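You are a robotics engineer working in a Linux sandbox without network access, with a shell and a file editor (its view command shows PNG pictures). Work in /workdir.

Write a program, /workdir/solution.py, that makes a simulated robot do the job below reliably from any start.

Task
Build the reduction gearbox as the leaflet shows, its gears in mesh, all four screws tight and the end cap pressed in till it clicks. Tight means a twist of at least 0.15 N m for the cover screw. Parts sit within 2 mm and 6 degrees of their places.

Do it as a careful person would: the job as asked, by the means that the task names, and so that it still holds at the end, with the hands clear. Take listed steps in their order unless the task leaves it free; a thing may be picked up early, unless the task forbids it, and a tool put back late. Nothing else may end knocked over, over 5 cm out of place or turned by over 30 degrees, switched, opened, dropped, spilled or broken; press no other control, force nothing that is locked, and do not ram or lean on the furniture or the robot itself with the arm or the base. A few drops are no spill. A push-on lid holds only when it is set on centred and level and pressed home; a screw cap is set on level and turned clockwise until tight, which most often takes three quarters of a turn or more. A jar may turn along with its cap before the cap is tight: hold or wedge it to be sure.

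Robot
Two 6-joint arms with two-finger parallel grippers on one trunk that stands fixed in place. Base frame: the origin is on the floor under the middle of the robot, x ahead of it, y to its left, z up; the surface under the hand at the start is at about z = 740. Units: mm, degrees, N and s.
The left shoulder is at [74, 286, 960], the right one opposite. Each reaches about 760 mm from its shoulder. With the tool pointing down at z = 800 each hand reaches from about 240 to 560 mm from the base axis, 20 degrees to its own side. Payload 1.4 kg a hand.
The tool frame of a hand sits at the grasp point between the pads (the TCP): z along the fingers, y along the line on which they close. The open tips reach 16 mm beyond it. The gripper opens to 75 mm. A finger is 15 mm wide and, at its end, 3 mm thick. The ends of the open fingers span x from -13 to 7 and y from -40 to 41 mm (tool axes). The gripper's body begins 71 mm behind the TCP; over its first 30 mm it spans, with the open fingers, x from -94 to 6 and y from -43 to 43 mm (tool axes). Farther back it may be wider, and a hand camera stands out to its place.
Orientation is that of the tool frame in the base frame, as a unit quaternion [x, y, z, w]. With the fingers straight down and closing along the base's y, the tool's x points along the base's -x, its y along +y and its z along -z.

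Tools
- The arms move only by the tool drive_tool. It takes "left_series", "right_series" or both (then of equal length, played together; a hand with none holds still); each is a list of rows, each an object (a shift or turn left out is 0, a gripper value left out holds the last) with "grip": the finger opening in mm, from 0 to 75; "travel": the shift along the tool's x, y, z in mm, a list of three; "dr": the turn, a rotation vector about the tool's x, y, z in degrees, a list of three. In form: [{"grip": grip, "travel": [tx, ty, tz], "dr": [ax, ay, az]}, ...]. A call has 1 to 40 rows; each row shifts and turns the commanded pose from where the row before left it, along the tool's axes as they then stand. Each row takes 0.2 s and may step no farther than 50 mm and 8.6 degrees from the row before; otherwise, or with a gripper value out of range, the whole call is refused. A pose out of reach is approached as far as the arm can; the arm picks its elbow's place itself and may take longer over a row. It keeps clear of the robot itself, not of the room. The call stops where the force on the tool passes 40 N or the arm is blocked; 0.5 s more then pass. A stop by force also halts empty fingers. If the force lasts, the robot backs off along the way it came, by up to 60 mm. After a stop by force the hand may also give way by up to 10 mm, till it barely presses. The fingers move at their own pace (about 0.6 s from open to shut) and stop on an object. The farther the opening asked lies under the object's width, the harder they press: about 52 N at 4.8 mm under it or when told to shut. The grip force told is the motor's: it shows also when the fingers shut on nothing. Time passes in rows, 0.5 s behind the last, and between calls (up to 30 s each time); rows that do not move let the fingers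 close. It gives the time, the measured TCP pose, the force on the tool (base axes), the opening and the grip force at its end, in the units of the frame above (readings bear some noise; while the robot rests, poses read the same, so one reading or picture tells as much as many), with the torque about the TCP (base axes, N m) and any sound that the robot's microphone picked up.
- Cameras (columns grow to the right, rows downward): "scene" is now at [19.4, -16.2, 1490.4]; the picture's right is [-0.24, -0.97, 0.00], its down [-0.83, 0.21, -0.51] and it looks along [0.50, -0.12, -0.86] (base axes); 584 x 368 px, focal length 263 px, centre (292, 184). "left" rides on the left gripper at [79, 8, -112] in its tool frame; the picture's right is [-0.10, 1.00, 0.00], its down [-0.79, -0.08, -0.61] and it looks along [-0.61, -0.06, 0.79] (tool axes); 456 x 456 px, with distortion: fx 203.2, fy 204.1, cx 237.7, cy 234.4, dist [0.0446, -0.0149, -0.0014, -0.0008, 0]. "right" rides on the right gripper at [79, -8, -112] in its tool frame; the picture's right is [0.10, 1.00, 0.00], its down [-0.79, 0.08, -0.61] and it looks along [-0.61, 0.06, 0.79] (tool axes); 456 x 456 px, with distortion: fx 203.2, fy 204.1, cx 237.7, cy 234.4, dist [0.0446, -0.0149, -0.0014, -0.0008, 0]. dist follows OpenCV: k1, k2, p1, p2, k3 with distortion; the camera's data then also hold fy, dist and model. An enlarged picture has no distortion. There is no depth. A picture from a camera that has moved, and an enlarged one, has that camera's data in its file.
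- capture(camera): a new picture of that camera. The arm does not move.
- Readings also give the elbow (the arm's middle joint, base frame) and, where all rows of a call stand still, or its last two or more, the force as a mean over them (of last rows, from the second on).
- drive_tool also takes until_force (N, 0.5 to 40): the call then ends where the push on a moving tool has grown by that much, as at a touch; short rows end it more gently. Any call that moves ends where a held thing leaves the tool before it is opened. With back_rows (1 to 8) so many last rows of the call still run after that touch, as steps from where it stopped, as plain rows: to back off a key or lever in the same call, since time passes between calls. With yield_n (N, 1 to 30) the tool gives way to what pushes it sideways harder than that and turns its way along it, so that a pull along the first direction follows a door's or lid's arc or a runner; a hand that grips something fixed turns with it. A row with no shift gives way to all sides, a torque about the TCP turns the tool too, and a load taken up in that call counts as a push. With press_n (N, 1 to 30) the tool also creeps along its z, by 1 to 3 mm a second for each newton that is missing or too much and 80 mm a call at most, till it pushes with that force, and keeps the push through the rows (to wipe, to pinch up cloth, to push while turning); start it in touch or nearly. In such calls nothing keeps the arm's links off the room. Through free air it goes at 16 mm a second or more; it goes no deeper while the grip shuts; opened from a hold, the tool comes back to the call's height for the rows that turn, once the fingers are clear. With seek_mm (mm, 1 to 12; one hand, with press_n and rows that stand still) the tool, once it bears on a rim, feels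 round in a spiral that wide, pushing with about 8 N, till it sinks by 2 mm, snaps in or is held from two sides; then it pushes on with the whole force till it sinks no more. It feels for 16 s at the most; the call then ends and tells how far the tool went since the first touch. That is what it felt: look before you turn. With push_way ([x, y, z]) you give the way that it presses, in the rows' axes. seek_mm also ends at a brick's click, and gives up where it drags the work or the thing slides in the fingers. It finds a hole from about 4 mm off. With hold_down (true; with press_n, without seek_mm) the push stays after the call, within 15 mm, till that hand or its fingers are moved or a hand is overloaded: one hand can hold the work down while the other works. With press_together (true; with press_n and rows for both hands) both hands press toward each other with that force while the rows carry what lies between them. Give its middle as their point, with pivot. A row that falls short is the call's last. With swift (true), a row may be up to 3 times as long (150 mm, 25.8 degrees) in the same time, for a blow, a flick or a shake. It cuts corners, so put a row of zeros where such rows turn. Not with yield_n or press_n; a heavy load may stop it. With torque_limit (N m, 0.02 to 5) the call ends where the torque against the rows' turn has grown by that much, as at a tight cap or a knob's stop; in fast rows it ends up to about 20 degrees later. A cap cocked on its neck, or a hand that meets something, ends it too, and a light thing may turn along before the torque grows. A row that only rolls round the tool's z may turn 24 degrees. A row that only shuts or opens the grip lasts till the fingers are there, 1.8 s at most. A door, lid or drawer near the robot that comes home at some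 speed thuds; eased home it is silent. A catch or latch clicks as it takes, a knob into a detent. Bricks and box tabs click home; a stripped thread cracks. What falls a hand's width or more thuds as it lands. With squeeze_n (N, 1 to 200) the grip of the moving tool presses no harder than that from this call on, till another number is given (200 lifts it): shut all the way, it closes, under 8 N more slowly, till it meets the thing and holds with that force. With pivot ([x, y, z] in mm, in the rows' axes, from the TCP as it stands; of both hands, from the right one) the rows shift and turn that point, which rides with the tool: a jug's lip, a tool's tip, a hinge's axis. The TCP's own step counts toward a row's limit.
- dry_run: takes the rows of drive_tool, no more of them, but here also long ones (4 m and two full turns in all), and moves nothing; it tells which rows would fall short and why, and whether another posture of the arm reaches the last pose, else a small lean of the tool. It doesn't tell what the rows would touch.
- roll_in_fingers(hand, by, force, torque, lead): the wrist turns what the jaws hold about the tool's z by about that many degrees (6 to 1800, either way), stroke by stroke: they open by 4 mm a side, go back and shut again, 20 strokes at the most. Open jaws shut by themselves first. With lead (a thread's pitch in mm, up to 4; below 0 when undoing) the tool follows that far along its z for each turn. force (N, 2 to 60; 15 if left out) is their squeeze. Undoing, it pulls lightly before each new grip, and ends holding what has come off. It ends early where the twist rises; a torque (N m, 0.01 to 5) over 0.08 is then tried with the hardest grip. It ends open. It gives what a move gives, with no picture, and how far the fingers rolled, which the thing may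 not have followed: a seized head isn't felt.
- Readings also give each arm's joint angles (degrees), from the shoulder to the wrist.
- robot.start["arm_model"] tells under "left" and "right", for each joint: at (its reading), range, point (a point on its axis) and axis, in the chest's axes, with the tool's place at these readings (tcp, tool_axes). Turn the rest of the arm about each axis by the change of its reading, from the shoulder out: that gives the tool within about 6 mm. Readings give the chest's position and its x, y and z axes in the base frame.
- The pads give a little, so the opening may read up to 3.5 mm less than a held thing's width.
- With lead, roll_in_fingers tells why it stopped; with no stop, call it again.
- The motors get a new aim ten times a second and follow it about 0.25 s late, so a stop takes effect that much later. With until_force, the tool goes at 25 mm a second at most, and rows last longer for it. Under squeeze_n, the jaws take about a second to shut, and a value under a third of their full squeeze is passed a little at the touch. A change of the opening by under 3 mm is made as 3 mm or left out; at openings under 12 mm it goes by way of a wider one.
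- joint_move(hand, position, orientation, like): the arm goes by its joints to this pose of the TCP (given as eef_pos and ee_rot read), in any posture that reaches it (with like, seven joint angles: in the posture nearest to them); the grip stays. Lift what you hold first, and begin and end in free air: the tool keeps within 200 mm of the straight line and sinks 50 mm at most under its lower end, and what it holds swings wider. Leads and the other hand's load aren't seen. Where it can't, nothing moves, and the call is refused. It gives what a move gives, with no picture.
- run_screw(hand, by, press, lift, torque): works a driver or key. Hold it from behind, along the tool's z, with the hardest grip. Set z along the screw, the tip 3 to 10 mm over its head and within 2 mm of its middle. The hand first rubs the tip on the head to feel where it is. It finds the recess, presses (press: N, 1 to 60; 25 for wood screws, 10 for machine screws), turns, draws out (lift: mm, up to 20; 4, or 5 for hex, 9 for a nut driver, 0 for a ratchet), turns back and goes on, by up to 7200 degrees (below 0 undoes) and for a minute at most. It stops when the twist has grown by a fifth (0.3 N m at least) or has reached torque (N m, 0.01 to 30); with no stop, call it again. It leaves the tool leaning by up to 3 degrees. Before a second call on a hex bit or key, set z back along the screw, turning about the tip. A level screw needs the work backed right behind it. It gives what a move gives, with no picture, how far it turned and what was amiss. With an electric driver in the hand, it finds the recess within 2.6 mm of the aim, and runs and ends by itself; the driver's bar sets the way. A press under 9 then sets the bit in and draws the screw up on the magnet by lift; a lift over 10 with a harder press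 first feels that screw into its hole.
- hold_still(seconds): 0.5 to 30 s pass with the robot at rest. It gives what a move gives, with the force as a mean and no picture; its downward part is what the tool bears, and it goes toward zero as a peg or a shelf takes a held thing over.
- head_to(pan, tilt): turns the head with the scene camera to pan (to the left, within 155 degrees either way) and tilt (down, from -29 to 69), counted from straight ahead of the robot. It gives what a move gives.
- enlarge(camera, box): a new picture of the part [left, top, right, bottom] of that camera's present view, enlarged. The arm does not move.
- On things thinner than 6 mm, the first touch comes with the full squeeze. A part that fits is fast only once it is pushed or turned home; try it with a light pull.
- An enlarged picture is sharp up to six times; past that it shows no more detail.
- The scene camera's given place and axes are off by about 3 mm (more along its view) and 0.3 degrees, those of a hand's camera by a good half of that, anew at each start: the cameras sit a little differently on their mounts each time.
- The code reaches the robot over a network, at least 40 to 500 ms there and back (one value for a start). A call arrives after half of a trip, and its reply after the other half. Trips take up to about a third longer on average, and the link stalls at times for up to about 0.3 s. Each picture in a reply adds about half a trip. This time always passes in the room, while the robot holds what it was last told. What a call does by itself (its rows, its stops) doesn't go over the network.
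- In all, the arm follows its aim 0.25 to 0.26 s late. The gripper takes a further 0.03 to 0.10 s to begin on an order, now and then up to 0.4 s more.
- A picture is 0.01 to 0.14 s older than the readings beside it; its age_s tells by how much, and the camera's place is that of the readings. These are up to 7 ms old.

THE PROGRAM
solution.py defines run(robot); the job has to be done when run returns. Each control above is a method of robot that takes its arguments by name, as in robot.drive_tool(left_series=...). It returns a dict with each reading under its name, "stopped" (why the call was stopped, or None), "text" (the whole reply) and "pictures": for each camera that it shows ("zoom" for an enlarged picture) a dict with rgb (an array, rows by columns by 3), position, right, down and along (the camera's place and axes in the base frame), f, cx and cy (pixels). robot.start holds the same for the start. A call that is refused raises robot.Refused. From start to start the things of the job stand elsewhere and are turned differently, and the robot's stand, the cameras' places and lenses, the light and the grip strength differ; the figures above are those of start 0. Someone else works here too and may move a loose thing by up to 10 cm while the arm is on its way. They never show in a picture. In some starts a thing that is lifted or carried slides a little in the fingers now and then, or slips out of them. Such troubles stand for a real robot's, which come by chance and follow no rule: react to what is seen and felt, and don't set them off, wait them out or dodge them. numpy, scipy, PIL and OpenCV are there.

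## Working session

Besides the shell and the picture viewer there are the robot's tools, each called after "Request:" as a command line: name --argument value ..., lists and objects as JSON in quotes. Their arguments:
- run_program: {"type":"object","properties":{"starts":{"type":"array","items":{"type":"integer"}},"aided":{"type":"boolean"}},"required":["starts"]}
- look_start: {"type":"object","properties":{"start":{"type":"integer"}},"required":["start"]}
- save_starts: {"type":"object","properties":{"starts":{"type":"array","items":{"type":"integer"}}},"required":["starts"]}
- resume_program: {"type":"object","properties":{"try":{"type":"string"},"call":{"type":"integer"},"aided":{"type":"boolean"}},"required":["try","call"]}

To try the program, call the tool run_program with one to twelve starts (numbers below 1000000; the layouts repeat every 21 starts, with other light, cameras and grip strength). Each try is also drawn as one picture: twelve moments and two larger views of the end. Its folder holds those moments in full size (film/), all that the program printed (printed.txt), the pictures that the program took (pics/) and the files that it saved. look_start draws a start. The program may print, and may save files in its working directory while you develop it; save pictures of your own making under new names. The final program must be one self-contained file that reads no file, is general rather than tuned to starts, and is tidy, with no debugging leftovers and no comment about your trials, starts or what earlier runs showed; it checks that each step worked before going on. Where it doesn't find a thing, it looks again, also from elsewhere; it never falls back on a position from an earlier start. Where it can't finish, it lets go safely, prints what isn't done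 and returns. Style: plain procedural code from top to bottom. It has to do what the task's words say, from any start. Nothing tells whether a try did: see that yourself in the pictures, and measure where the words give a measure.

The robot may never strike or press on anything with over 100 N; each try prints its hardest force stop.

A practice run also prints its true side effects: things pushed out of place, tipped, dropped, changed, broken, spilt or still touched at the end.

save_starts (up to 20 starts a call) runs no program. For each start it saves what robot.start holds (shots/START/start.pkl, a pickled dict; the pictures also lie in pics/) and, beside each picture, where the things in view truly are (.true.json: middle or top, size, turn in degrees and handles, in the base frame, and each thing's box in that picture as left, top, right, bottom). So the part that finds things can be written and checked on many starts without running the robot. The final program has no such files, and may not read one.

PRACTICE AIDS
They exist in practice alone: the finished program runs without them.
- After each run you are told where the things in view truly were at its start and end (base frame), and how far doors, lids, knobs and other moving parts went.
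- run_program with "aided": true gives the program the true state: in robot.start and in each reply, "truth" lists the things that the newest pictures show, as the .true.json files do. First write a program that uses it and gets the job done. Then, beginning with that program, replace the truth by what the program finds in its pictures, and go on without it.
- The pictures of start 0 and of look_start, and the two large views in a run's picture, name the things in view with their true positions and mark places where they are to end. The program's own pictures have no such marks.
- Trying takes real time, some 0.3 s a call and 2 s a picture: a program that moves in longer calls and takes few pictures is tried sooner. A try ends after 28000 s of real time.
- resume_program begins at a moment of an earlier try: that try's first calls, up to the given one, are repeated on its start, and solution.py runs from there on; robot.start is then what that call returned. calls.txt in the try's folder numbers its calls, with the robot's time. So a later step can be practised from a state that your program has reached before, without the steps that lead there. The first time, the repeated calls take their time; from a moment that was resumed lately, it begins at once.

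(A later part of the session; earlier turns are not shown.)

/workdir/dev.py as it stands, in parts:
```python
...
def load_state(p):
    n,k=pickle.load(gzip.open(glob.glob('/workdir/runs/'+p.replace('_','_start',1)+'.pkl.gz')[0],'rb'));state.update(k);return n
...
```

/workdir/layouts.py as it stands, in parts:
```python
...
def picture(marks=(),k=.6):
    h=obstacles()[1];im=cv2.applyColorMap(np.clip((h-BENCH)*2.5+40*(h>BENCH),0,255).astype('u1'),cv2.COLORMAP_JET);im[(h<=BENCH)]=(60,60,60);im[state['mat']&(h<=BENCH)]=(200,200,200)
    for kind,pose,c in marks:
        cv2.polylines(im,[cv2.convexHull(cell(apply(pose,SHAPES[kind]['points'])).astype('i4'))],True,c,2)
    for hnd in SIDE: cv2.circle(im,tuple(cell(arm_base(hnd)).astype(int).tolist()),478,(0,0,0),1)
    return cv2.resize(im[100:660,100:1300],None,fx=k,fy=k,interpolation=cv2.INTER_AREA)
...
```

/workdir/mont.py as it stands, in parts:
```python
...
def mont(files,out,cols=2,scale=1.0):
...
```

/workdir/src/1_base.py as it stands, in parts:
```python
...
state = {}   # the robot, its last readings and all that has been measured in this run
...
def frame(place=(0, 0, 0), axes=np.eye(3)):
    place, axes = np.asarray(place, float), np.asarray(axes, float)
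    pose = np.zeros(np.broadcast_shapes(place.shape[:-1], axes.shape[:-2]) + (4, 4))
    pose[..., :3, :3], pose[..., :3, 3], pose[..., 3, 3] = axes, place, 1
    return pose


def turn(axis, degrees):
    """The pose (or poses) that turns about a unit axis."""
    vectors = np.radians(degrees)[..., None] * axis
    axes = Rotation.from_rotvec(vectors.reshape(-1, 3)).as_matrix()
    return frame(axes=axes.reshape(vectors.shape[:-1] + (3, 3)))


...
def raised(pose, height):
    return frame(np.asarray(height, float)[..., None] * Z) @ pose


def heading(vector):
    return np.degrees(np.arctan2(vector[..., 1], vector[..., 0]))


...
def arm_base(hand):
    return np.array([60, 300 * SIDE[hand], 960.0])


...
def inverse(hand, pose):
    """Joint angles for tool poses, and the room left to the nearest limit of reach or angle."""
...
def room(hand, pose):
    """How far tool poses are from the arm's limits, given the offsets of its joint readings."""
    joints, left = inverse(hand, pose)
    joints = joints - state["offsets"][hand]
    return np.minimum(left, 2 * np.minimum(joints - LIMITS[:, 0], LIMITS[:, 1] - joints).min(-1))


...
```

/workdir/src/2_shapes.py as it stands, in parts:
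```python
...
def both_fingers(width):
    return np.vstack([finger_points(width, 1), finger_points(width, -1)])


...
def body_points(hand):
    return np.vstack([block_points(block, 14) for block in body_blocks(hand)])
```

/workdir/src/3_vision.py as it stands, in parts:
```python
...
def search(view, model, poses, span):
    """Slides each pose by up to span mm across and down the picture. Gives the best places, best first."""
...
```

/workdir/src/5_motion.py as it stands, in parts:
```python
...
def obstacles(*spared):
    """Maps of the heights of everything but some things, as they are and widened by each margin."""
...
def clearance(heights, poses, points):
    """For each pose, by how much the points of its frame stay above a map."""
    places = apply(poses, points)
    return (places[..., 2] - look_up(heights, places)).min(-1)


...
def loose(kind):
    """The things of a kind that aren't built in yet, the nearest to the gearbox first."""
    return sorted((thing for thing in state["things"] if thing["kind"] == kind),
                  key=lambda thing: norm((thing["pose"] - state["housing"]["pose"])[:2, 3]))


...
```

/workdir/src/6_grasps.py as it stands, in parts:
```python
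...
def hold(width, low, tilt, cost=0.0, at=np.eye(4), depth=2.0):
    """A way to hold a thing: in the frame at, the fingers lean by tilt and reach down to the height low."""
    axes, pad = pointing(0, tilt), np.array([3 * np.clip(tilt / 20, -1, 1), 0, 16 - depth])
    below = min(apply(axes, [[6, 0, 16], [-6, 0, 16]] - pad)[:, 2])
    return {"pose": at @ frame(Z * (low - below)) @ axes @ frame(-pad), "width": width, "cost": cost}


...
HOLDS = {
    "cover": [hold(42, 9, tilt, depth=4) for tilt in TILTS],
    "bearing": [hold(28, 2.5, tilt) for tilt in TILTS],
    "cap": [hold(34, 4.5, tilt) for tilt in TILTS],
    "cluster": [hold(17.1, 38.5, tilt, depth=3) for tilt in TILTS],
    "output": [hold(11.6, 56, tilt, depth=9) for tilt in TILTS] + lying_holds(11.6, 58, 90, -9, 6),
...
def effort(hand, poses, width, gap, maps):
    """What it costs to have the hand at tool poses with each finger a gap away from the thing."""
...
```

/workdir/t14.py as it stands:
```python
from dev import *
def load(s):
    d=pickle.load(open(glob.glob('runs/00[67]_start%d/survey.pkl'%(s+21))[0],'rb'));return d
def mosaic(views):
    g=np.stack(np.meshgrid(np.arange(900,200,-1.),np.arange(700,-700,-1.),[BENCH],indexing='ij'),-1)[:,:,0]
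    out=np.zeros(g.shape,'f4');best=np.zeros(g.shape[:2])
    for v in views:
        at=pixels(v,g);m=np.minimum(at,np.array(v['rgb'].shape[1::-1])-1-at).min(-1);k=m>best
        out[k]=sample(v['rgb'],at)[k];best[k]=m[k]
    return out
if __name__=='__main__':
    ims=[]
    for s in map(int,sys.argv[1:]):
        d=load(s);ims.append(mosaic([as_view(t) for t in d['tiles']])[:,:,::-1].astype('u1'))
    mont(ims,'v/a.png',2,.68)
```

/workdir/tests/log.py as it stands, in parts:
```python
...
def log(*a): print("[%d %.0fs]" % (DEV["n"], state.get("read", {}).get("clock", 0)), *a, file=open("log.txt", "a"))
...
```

```bash
cd /workdir; cat > lg.py <<'E'
"python lg.py 031_63 [from_step]: the notable lines of a log"
import sys,re
for r in [a for a in sys.argv[1:] if '_' in a]:
    first=([int(a) for a in sys.argv[1:] if '_' not in a]+[0])[0];step=0;out=[];strokes=0
    print('#####',r)
    for l in open('runs/%s/log.txt'%r.replace('_','_start')):
        l=l.rstrip();m=re.search(r'STEP (\d+)',l)
        if m: step=int(m[1])
        if step<first: continue
        if 'stroke [' in l: strokes+=1;continue
        if 'torque grew' in l: out[-1]+=' |%d:T'%strokes;strokes=0;continue
        q=re.search(r'look . \w+ q (\S+)',l)
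        p=re.search(r' plan .* cost (\S+) (\w+)',l)
        if m: out.append(re.sub(r'==== ','',l))
        elif q and (float(q[1])<.55 or 'None' in l) or p and (float(p[1])>2.5 or p[2]!='final') or re.search('TROUBLE|STOP|WIGGLE|BLOCKED|SLIDE|SCAN|scanned|HEARD|END|Traceback|Error|SET DOWN',l) or 'SURVEY' in l and '-s' in sys.argv:
            out.append('  '+re.sub(r"\s+"," ",re.sub(r" < \[.*",lambda m:' <'+','.join(w for w in re.findall(r'\w+',m[0]) if w not in('require','persist','run','install')),l))[:170])
    s=''
    for o in out: s+=(' ' if o[0]=='[' and s and s.split('\n')[-1][:1]=='[' else '\n')+o
    print(s.strip())
E
python lg.py 031_63 031_70 031_77 031_81
```

```text
##### 031_63
[2 1s] STEP 0
  [30 65s] SLIDE plan housing right 3.8 [483. -68.] -> [423. -48.] yaw 87 -> 87 w 11 at [-0. 42.] tilt 0 ['bearing'] 5.0s
  [40 91s] SET DOWN [ 379. -561. 740.] lean 0
  [46 100s] SLIDE plan housing right 1.8 [483. -68.] -> [423. -48.] yaw 87 -> 87 w 11 at [-0. 42.] tilt 0 [] 6.0s
[89 192s] STEP 1 bearing [120 235s] STEP 2 bearing [145 268s] STEP 3 bearing [173 292s] STEP 4 output
  [181 311s] STOP stopped in row 4 (left hand): the held thing left the tool; the commanded pose is now the
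  [181 311s] TROUBLE stopped in row 4 (left hand): the held thing left the tool; the commanded pose is now the measured one <move,travel,insert
[218 358s] STEP 5 cluster [247 395s] STEP 6 pinion [276 429s] STEP 7 cover
  [276 429s] SLIDE plan cover right 4.0 [ 617. -387.] -> [ 577. -367.] yaw 104 -> 119 w 8.5 at [62. -6.] tilt 28 [] 4.9s
  [278 442s] plan cover [ 617. -387. 740.] lean 0 right cost 2.86 final w 42 gap 6 tilts 42 42 0.2s
  [282 450s] look r cover q 0.09 None
  [282 450s] TROUBLE the cover isn't where it was <pick,fetch
  [289 456s] SLIDE plan cover right 4.0 [ 617. -387.] -> [ 577. -367.] yaw 104 -> 119 w 8.5 at [62. -6.] tilt 28 [] 4.9s
[336 530s] STEP 8 bearing
  [348 550s] look l gearbox q 0.16 None
  [348 550s] TROUBLE the gearbox isn't seen where it was <look_at_gearbox,insert
  [348 550s] SET DOWN [410. 152. 740.] lean 0
  [373 586s] look l gearbox q 0.48 [-0.1 0. 2.3 -0.2 0.1 -0.1]
  [375 588s] look l gearbox q 0.48 [-0.5 -0.6 2.6 -0.2 0.2 -0.1]
  [376 588s] look l gearbox q 0.52 [-0.2 -0.1 2.7 -0.2 0.2 0. ]
  [378 591s] look l gearbox q 0.52 [ 0. -0.1 2. -0.2 0.2 0. ]
[400 624s] STEP 9 bearing
  [415 648s] look l gearbox q 0.21 None
  [415 648s] TROUBLE the gearbox isn't seen where it was <look_at_gearbox,insert
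  [415 648s] SET DOWN [410. 152. 740.] lean 0
  [441 685s] look l gearbox q 0.21 None
  [441 685s] TROUBLE the gearbox isn't seen where it was <look_at_gearbox,insert
  [441 685s] SET DOWN [410. 152. 740.] lean 0
[494 754s] STEP 10 bearing [535 809s] STEP 11 screw
  [544 821s] STOP stopped in row 5 (right hand): the held thing left the tool; the commanded pose is now the
  [544 821s] TROUBLE stopped in row 5 (right hand): the held thing left the tool; the commanded pose is now the measured one <move,travel,insert
  [552 827s] plan screw [ 479. -298. 743.] lean 78 right cost 3.25 final w 13 gap 6 tilts 36 -42 2.1s
  [552 827s] plan screw [ 512. -371. 743.] lean 79 right cost 3.99 final w 13 gap 6 tilts 16 -63 1.8s
  [552 827s] plan screw [ 380. -436. 743.] lean 78 left cost inf final w 13 gap 6 tilts -77 0 0.5s
  [552 827s] plan screw [ 595. -559. 743.] lean 78 left cost inf final w 13 gap 6 tilts -78 0 0.4s
  [558 855s] WIGGLE from [ 5.4 -184.6 -87.1] |11:T |1:T
[645 990s] STEP 12 screw
  [645 990s] plan screw [ 512. -371. 743.] lean 79 right cost 3.98 stage [ 491. -270. 744.] lean 79 w 13 gap 6 tilts 1 1 2.6s
  [645 990s] plan screw [ 380. -436. 743.] lean 78 left cost inf final w 13 gap 6 tilts -77 0 0.4s
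  [645 990s] plan screw [ 595. -559. 743.] lean 78 left cost inf final w 13 gap 6 tilts -78 0 0.4s
  [653 1003s] SET DOWN [ 491. -270. 744.] lean 79
  [686 1042s] TROUBLE the screw has missed its seat <
  [702 1071s] STOP stopped in row 3 (right hand): the held thing left the tool; the commanded pose is now the
  [702 1071s] TROUBLE stopped in row 3 (right hand): the held thing left the tool; the commanded pose is now the measured one <move,travel,insert
  [710 1077s] SCAN screw
  [727 1131s] scanned [array([ 379., -435., 743.]), array([ 595., -559., 743.])]
  [727 1131s] plan screw [ 379. -435. 743.] lean 78 left cost inf final w 13 gap 6 tilts -78 0 0.4s
  [727 1131s] plan screw [ 595. -559. 743.] lean 79 left cost inf final w 13 gap 6 tilts -79 0 0.4s
  [727 1131s] TROUBLE the screw can't be grasped where it lies <fetch
  [734 1139s] SCAN screw
  [751 1191s] scanned [array([ 378., -435., 743.]), array([ 595., -559., 743.])]
  [751 1191s] plan screw [ 378. -435. 743.] lean 78 left cost inf final w 13 gap 6 tilts -78 0 0.4s
  [751 1191s] plan screw [ 595. -559. 743.] lean 79 left cost inf final w 13 gap 6 tilts -79 0 0.4s
  [751 1191s] TROUBLE the screw can't be grasped where it lies <fetch
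  [758 1199s] SCAN screw
  [775 1251s] scanned [array([ 379., -435., 743.]), array([ 595., -559., 743.])]
  [775 1251s] plan screw [ 379. -435. 743.] lean 78 left cost inf final w 13 gap 6 tilts -78 0 0.4s
  [775 1251s] plan screw [ 595. -559. 743.] lean 79 left cost inf final w 13 gap 6 tilts -79 0 0.4s
  [775 1251s] TROUBLE the screw can't be grasped where it lies <fetch
  [782 1260s] SCAN screw
  [799 1312s] scanned [array([ 380., -436., 743.]), array([ 595., -559., 743.])]
  [799 1312s] plan screw [ 380. -436. 743.] lean 78 left cost inf final w 13 gap 6 tilts -77 0 0.6s
  [799 1312s] plan screw [ 595. -559. 743.] lean 79 left cost inf final w 13 gap 6 tilts -79 0 0.6s
  [799 1312s] TROUBLE the screw can't be grasped where it lies <fetch
  [800 1320s] END built 11 troubles 12
##### 031_70
[2 1s] STEP 0
  [20 43s] SLIDE plan housing right 4.8 [ 487. -155.] -> [467. -55.] yaw 77 -> 107 w 11 at [-0. 42.] tilt 0 [] 3.4s
[68 165s] STEP 1 bearing [90 206s] STEP 2 bearing
  [90 206s] plan bearing [337. -89. 740.] lean 0 left cost inf final w 28 gap 6 tilts 0 0 0.3s
  [93 221s] look l bearing q 0.00 None
  [93 221s] TROUBLE the bearing isn't where it was <pick,fetch
  [100 228s] plan bearing [337. -89. 740.] lean 0 left cost inf final w 28 gap 6 tilts 0 0 0.3s
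[124 276s] STEP 3 bearing
  [124 276s] plan bearing [337. -89. 740.] lean 0 left cost inf final w 28 gap 6 tilts 0 0 0.4s
[143 311s] STEP 4 output [171 347s] STEP 5 cluster
  [198 391s] WIGGLE from [-0.3 -0.4 3.2]
[205 404s] STEP 6 pinion
  [226 444s] WIGGLE from [-0.3 -0.7 2.8]
  [228 452s] WIGGLE from [-0.2 -1.1 3.9]
[234 462s] STEP 7 cover
  [261 514s] WIGGLE from [-1.2 -1. 3.8]
  [263 522s] WIGGLE from [-1.5 -0.4 4.4]
[267 532s] STEP 8 bearing
  [303 586s] STOP stopped in row 6 (right hand): the force on the tool passed its limit at 40 N (the reading
[307 588s] STEP 9 bearing
  [334 637s] look l gearbox q 0.51 [ 0.4 -0.2 1.5 0.1 -0.2 0.1]
  [336 639s] look l gearbox q 0.50 [ 0.1 0.1 1.7 0.2 -0.2 -0.1]
[344 651s] STEP 10 bearing [376 701s] STEP 11 screw
  [403 752s] WIGGLE from [0.8 0.5 3.3] |11:T |1:T
[466 890s] STEP 12 screw
  [466 890s] plan screw [ 419. -341. 743.] lean 79 right cost 3.89 stage [315. 30. 744.] lean 79 w 13 gap 6 tilts -1 -1 2.5s
  [466 890s] plan screw [ 470. -425. 743.] lean 77 right cost 4.76 stage [ 446. -251. 743.] lean 77 w 13 gap 6 tilts -16 -16 2.5s
  [474 910s] SET DOWN [315. 30. 744.] lean 79 |11:T |1:T
[564 1100s] STEP 13 screw
  [564 1100s] plan screw [ 470. -425. 743.] lean 77 right cost 4.92 stage [ 355. -110. 743.] lean 77 w 13 gap 6 tilts -16 -16 1.7s
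  [572 1115s] SET DOWN [ 355. -110. 743.] lean 77 |13:T |1:T
  [670 1308s] TROUBLE the screw isn't home <
  [677 1317s] SCAN screw
  [683 1345s] scanned [array([483., 21., 783.]), array([ 508., -554., 742.])] |1:T |1:T
[700 1380s] STEP 14 screw
  [700 1380s] plan screw [ 508. -554. 742.] lean 76 left cost inf final w 13 gap 6 tilts -76 0 0.4s
  [700 1380s] TROUBLE the screw can't be grasped where it lies <fetch
  [707 1389s] SCAN screw
  [713 1418s] scanned [array([ 508., -554., 743.])]
  [713 1418s] plan screw [ 508. -554. 743.] lean 78 left cost inf final w 13 gap 6 tilts -77 0 0.7s
  [713 1418s] TROUBLE the screw can't be grasped where it lies <fetch
  [720 1425s] SCAN screw
  [726 1453s] scanned [array([ 507., -555., 742.])]
  [726 1453s] plan screw [ 507. -555. 742.] lean 76 left cost inf final w 13 gap 6 tilts -76 0 0.4s
  [726 1453s] TROUBLE the screw can't be grasped where it lies <fetch
  [733 1460s] SCAN screw
  [739 1489s] scanned [array([ 508., -554., 743.])]
  [739 1489s] plan screw [ 508. -554. 743.] lean 78 left cost inf final w 13 gap 6 tilts -77 0 0.4s
  [739 1489s] TROUBLE the screw can't be grasped where it lies <fetch
  [746 1496s] SCAN screw
  [752 1526s] scanned [array([ 509., -555., 742.])]
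  [752 1526s] plan screw [ 509. -555. 742.] lean 76 left cost inf final w 13 gap 6 tilts -76 0 0.4s
  [752 1526s] TROUBLE the screw can't be grasped where it lies <fetch
  [759 1532s] SCAN screw
  [765 1562s] scanned [array([ 508., -554., 742.])]
  [765 1562s] plan screw [ 508. -554. 742.] lean 76 left cost inf final w 13 gap 6 tilts -76 0 0.4s
  [765 1562s] TROUBLE the screw can't be grasped where it lies <fetch
  [766 1568s] END built 13 troubles 8
##### 031_77
[2 1s] STEP 0 [30 70s] STEP 1 bearing [53 111s] STEP 2 bearing [73 130s] STEP 3 bearing [99 153s] STEP 4 output
  [106 164s] STOP stopped in row 4 (left hand): the held thing left the tool; the commanded pose is now the
  [106 164s] TROUBLE stopped in row 4 (left hand): the held thing left the tool; the commanded pose is now the measured one <move,travel,insert
[134 200s] STEP 5 cluster [165 231s] STEP 6 pinion
  [188 256s] WIGGLE from [ 1.6 -4.1 3.3]
  [190 263s] WIGGLE from [ 6.2 -4. 6.5]
  [192 270s] sink -1 BLOCKED [-7.18 -0.43 14.19] lean 1.2 [0.6, -0.8, -3.4]
[209 283s] STEP 7 cover
  [209 283s] SLIDE plan cover right 8.6 [656. -38.] -> [576. -78.] yaw 88 -> 58 w 8.5 at [-63. 3.] tilt 42 ['cap'] 4.2s
  [218 307s] SET DOWN [ 476. -423. 740.] lean 0
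  [224 316s] SLIDE plan cover right 6.6 [656. -38.] -> [576. -78.] yaw 88 -> 58 w 8.5 at [-63. 3.] tilt 42 [] 4.6s
  [226 326s] look r cover q 0.37 None
  [226 326s] TROUBLE the cover isn't where it was <pick,slide,relocate
  [233 333s] SLIDE plan cover right 8.0 [656. -38.] -> [596. -38.] yaw 87 -> 42 w 8.5 at [-61. -10.] tilt 42 [] 4.2s
[292 429s] STEP 8 bearing [329 478s] STEP 9 bearing [365 515s] STEP 10 bearing [399 555s] STEP 11 screw |10:T |1:T [476 679s] STEP 12 screw
  [476 679s] plan screw [472. -86. 743.] lean 79 right cost 4.43 stage [ 413. -342. 744.] lean 79 w 13 gap 6 tilts -1 -1 1.8s |11:T |1:T
[550 805s] STEP 13 screw
  [550 805s] plan screw [472. -86. 743.] lean 79 right cost 4.43 stage [ 413. -342. 744.] lean 79 w 13 gap 6 tilts -1 -1 2.6s
  [550 805s] plan screw [ 528. -199. 744.] lean 78 left cost inf final w 13 gap 6 tilts -78 0 0.7s
  [561 829s] SET DOWN [ 413. -342. 744.] lean 79 |11:T |1:T
[649 978s] STEP 14 screw
  [649 978s] plan screw [ 528. -199. 744.] lean 78 left cost inf final w 13 gap 6 tilts -78 0 0.4s
  [649 978s] TROUBLE the screw can't be grasped where it lies <fetch
  [656 984s] plan screw [ 528. -200. 744.] lean 78 left cost inf final w 13 gap 6 tilts -78 0 0.6s
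  [656 984s] TROUBLE the screw can't be grasped where it lies <fetch
  [662 984s] plan screw [ 528. -199. 744.] lean 78 left cost inf final w 13 gap 6 tilts -78 0 0.4s
  [662 984s] TROUBLE the screw can't be grasped where it lies <fetch
  [668 984s] plan screw [ 528. -199. 744.] lean 78 left cost inf final w 13 gap 6 tilts -78 0 0.4s
  [668 984s] TROUBLE the screw can't be grasped where it lies <fetch
  [674 984s] plan screw [ 528. -199. 744.] lean 78 left cost inf final w 13 gap 6 tilts -78 0 0.4s
  [674 984s] TROUBLE the screw can't be grasped where it lies <fetch
  [680 984s] plan screw [ 528. -200. 744.] lean 78 left cost inf final w 13 gap 6 tilts -78 0 0.4s
  [680 984s] TROUBLE the screw can't be grasped where it lies <fetch
  [680 984s] END built 13 troubles 8
##### 031_81
[2 1s] STEP 0 [30 67s] STEP 1 bearing [55 110s] STEP 2 bearing [82 137s] STEP 3 bearing [110 167s] STEP 4 output [140 197s] STEP 5 cluster [168 229s] STEP 6 pinion [198 263s] STEP 7 cover
  [198 263s] SLIDE plan cover right 4.0 [ 596. -389.] -> [ 536. -389.] yaw 93 -> 108 w 8.5 at [60. 10.] tilt 20 [] 5.2s
  [248 348s] WIGGLE from [-0.5 0. 3.4]
[253 358s] STEP 8 bearing [290 412s] STEP 9 bearing [330 464s] STEP 10 bearing [362 507s] STEP 11 screw |10:T |1:T [435 644s] STEP 12 screw
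  [435 644s] plan screw [ 465. -241. 743.] lean 78 right cost 4.39 stage [ 370. -518. 743.] lean 78 w 13 gap 6 tilts 0 0 1.6s |12:T |1:T
[515 776s] STEP 13 screw
  [515 776s] plan screw [ 465. -241. 743.] lean 78 right cost 4.39 stage [ 370. -518. 743.] lean 78 w 13 gap 6 tilts 0 0 2.3s
  [515 776s] plan screw [ 576. -249. 743.] lean 79 right cost 4.76 stage [338. 112. 744.] lean 79 w 13 gap 6 tilts 27 27 2.2s
  [521 790s] SET DOWN [ 370. -518. 743.] lean 78 |11:T |1:T
[606 940s] STEP 14 screw
  [606 940s] plan screw [ 576. -249. 743.] lean 79 right cost 4.51 stage [341. 111. 744.] lean 79 w 13 gap 6 tilts 27 27 1.6s
  [612 951s] SET DOWN [341. 111. 744.] lean 79
  [632 986s] look l gearbox q 0.52 [-0.2 -0.1 -0.4 0. -0. 0.1]
  [634 991s] look l gearbox q 0.52 [ 0.5 -0.7 -0.5 -0.2 -0.2 0.5]
  [636 994s] look l gearbox q 0.53 [-0.1 0.2 -0.3 -0.3 -0.2 -0. ]
  [638 996s] look l gearbox q 0.51 [ 1. -0.2 0.2 -0.1 -0.1 0. ]
  [640 998s] look l gearbox q 0.53 [-0.8 -1.1 -0.5 -0.2 -0.2 0.1] |11:T |1:T
[695 1097s] STEP 15 cap
  [727 1149s] HEARD snap
  [732 1160s] END built 15 troubles 0
```

```bash
cd /workdir; cat > t30.py <<'E'
from layouts import *
ims=[]
for st in ('031_63/step12','031_70/step14','031_77/step14'):
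    load_state(st)
    for th in loose('screw'):
        maps=obstacles(th);p=th['pose'];print(st,p[:3,3].round(),'head toward %.0f'%heading(p[:3,2]),'dir from base %.0f dist %.0f'%(heading(p[:3,3]-arm_base('right')),norm((p[:3,3]-arm_base('right'))[:2])))
        for way in HOLDS['screw'][7:]:
            T=p@way['pose'];r=room('right',T);j=inverse('right',T)[0]
            fing=np.vstack([both_fingers(13+6),both_fingers(17)])
            if r>-15: print('    tilt %.0f room %.0f up %.0f j'%(np.degrees(np.arcsin(-T[2,0])),r,room('right',raised(T,50))),j.round(),'body %.0f'%clearance(maps[12],T[None],body_points('right'))[0],'fing',[round(float(clearance(maps[m],T[None],fing)[0]),1) for m in (1,3,6,12)])
    ims.append(picture(k=.75))
mont(ims,'v/a.png',2,1)
E
python t30.py
```

```text
031_63/step12 [ 512. -371.  743.] head toward -127 dir from base -9 dist 457
    tilt -34 room 35 up 35 j [-28.  50. 100.  22.  57. 101.] body -87 fing [-73.0, -83.2, -90.9, -97.5]
    tilt -28 room 32 up 32 j [-26.  48. 100.  25.  63. 102.] body -77 fing [-66.7, -76.7, -84.7, -91.8]
    tilt -26 room 8 up -7 j [  1.  80.  35.  81. 111. -49.] body 29 fing [2.3, 2.3, 2.3, 2.3]
    tilt -16 room 25 up 25 j [-22.  46.  97.  31.  75. 106.] body -62 fing [-59.6, -59.6, -71.8, -81.0]
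    tilt -14 room 39 up 28 j [ -2.  65.  58.  63. 102. -54.] body 28 fing [2.3, 2.3, 2.3, 2.3]
    tilt -1 room 15 up 15 j [-17.  47.  90.  41.  90. 111.] body -38 fing [-37.6, -53.4, -61.5, -61.5]
    tilt 1 room 72 up 58 j [ -6.  55.  75.  48.  90. -59.] body 75 fing [2.2, 2.2, 2.2, 2.2]
    tilt 14 room 2 up 2 j [-11.  52.  80.  53. 103. 117.] body -22 fing [-18.4, -25.2, -36.2, -36.2]
    tilt 16 room 97 up 80 j [-11.  48.  87.  36.  76. -63.] body 72 fing [2.3, 2.3, 2.3, 2.3]
    tilt 27 room -12 up -12 j [ -6.  59.  67.  68. 114. 124.] body -1 fing [2.3, 1.0, 1.0, -12.0]
    tilt 29 room 101 up 97 j [-16.  45.  95.  28.  64. -67.] body -9 fing [2.3, 2.3, 2.3, 2.3]
    tilt 37 room 98 up 98 j [-19.  44.  99.  23.  56. -68.] body -52 fing [2.3, 2.3, 2.3, -51.9]
    tilt 44 room 93 up 93 j [-22.  45. 101.  19.  48. -70.] body -58 fing [2.3, -57.8, -57.8, -63.7]
031_63/step12 [ 380. -436.  743.] head toward 52 dir from base -23 dist 348
    tilt -33 room 50 up 36 j [ -3.  58.  83.  60. 115. -50.] body 8 fing [-11.0, -11.0, -11.0, -11.0]
    tilt -33 room 65 up 65 j [-42.  43. 115.  26.  57.  85.] body 14 fing [-11.0, -11.0, -11.0, -11.0]
    tilt -27 room 61 up 46 j [ -4.  54.  89.  55. 111. -54.] body 19 fing [-11.0, -11.0, -11.0, -11.0]
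    tilt -27 room 60 up 60 j [-40.  40. 116.  26.  63.  88.] body 26 fing [-11.0, -11.0, -11.0, -11.0]
    tilt -15 room 79 up 62 j [ -8.  46.  97.  45. 102. -59.] body 39 fing [-11.0, -11.0, -11.0, -11.0]
    tilt -15 room 48 up 48 j [-34.  36. 116.  28.  75.  94.] body 49 fing [-11.0, -11.0, -11.0, -11.0]
    tilt 0 room 97 up 79 j [-14.  39. 106.  36.  89. -66.] body 61 fing [-11.0, -11.0, -11.0, -11.0]
    tilt -0 room 35 up 35 j [-27.  35. 114.  33.  89. 101.] body 62 fing [-11.0, -11.0, -11.0, -11.0]
    tilt 15 room 91 up 90 j [-21.  35. 112.  30.  75. -72.] body 59 fing [-11.0, -11.0, -11.0, -11.0]
    tilt 15 room 19 up 19 j [-20.  37. 109.  41. 103. 108.] body 60 fing [-11.0, -11.0, -11.0, -11.0]
    tilt 28 room 80 up 80 j [-27.  33. 116.  27.  62. -78.] body 53 fing [-11.0, -11.0, -11.0, -11.0]
    tilt 28 room 3 up 3 j [-14.  41. 101.  51. 114. 116.] body 54 fing [-11.0, -11.0, -11.0, -11.0]
    tilt 36 room 72 up 72 j [-31.  34. 117.  25.  54. -81.] body 41 fing [-11.0, -11.0, -11.0, -11.0]
    tilt 36 room -8 up -8 j [-11.  46.  96.  58. 120. 122.] body 43 fing [-11.0, -11.0, -11.0, -11.0]
    tilt 43 room 64 up 64 j [-35.  36. 117.  25.  47. -85.] body 23 fing [-11.0, -11.0, -11.0, -11.0]
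031_63/step12 [ 595. -559.  743.] head toward 60 dir from base -26 dist 595
031_70/step14 [ 508. -554.  742.] head toward 135 dir from base -30 dist 515
    tilt -2 room -13 up -19 j [-30.  86.  14.  82.  91.  15.] body 8 fing [1.7, 1.7, 1.7, 1.7]
    tilt 13 room 48 up 41 j [-29.  60.  64.  44.  95.  16.] body -18 fing [2.0, 2.0, 2.0, 2.0]
    tilt 26 room 103 up 96 j [-27.  49.  87.  19.  99.  15.] body -45 fing [1.9, 1.9, -45.1, -59.6]
    tilt 34 room 136 up 130 j [-26.  45.  99.   4. 101.  15.] body -51 fing [-57.1, -57.1, -63.8, -70.5]
    tilt 41 room 135 up 138 j [-25.  43. 108. -10. 103.  14.] body -57 fing [-62.2, -68.2, -68.2, -74.3]
031_77/step14 [ 528. -199.  744.] head toward 39 dir from base 12 dist 478
    tilt -0 room 3 up -3 j [ 16.  79.  27.  73.  94. -22.] body 7 fing [2.1, 2.1, 2.1, 2.1]
    tilt 15 room 63 up 55 j [ 14.  57.  71.  37.  88. -24.] body -14 fing [2.2, 2.2, 2.2, 2.2]
    tilt 28 room 115 up 107 j [ 12.  47.  92.  14.  81. -25.] body -35 fing [2.2, 2.2, 2.2, 2.2]
    tilt 36 room 145 up 139 j [ 11.  44. 102.   0.  77. -25.] body -19 fing [2.2, 2.2, 2.2, 2.2]
    tilt 43 room 131 up 134 j [  9.  42. 110. -12.  74. -24.] body -56 fing [2.2, 2.2, 2.2, 2.2]
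```

View /workdir/v/a.png

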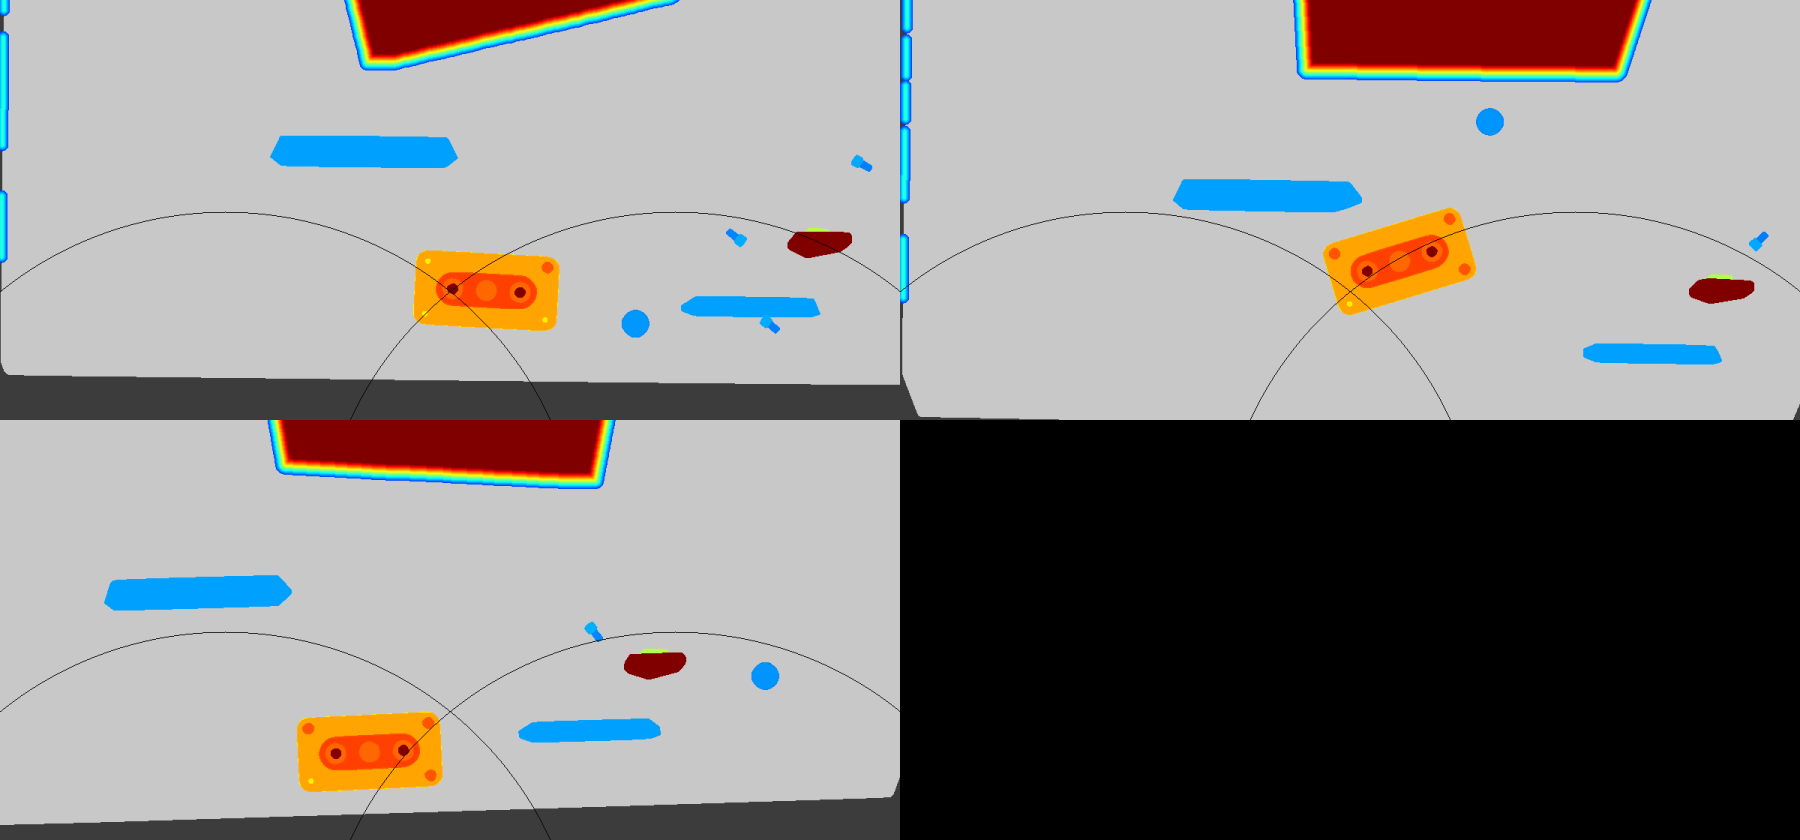

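```bash
cd /workdir; cat > t31.py <<'E'
from layouts import *
def skewed():
    out=[]
    for skew in np.arange(-160,181,20):
        c,s=abs(np.cos(np.radians(skew))),abs(np.sin(np.radians(skew)))
        for height in (20,12,6):
            if height==20 and s>.7: continue
            for tilt in (-15,0,15,28,36,43):
                h=hold(15 if height==20 else min(13*c+24*s,25),-4.7+(20-height)*.21,tilt,0,frame(Z*height)@turn(Y,-78)@turn(Z,skew),3);h['id']=(int(skew),height,tilt);out.append(h)
    return out
W=skewed()
for st in ('031_63/step12','031_70/step14','031_77/step14'):
    load_state(st);state['shunned']=[]
    for th in loose('screw'):
        maps=obstacles(th);p=th['pose'];t=time.time()
        c=np.array([effort('right',(p@w['pose'])[None],w['width'],4,maps)[0] for w in W])
        print(st,p[:3,3].round(),[(W[k]['id'],round(float(c[k]),1)) for k in np.argsort(c)[:6] if np.isfinite(c[k])],'%.1fs'%(time.time()-t))
E
python t31.py
```

```text
031_63/step12 [ 512. -371.  743.] [((120, 6, 0), 0.0), ((120, 12, 0), 0.0), ((100, 12, 0), 0.0), ((100, 6, 0), 0.0), ((140, 6, 0), 0.0), ((140, 12, 0), 0.0)] 1.5s
031_63/step12 [ 380. -436.  743.] [((-60, 6, 43), 2.2), ((-60, 6, 28), 4.7), ((-40, 6, 28), 4.7), ((-60, 6, 36), 4.9), ((-40, 6, 36), 5.0), ((-40, 6, 43), 5.3)] 1.5s
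031_63/step12 [ 595. -559.  743.] [((-120, 12, 43), 1.0), ((-120, 12, 36), 1.0), ((-40, 20, 36), 1.3), ((-40, 12, 36), 1.4), ((-140, 6, 43), 1.7), ((-140, 12, 43), 1.7)] 1.4s
031_70/step14 [ 508. -554.  742.] [((-120, 12, 15), 0.4), ((-120, 6, 15), 0.5), ((140, 6, 15), 0.7), ((-60, 12, -15), 0.7), ((-60, 6, -15), 0.8), ((120, 12, 15), 0.9)] 1.5s
031_77/step14 [ 528. -199.  744.] [((-20, 20, 15), 0.1), ((-40, 20, 15), 0.2), ((-80, 12, 15), 0.4), ((60, 12, 0), 0.4), ((60, 6, 0), 0.4), ((40, 6, 0), 0.4)] 1.0s
```

```bash
cd /workdir; ls runs/031_start63/pics | tail -3; python show.py 031_63 280 282 348 373 415 441 686 699 031_77 226 031_70 334 031_81 638 031_70 670 c4
```

```text
849_zoom.png
851_zoom.json
851_zoom.png
```

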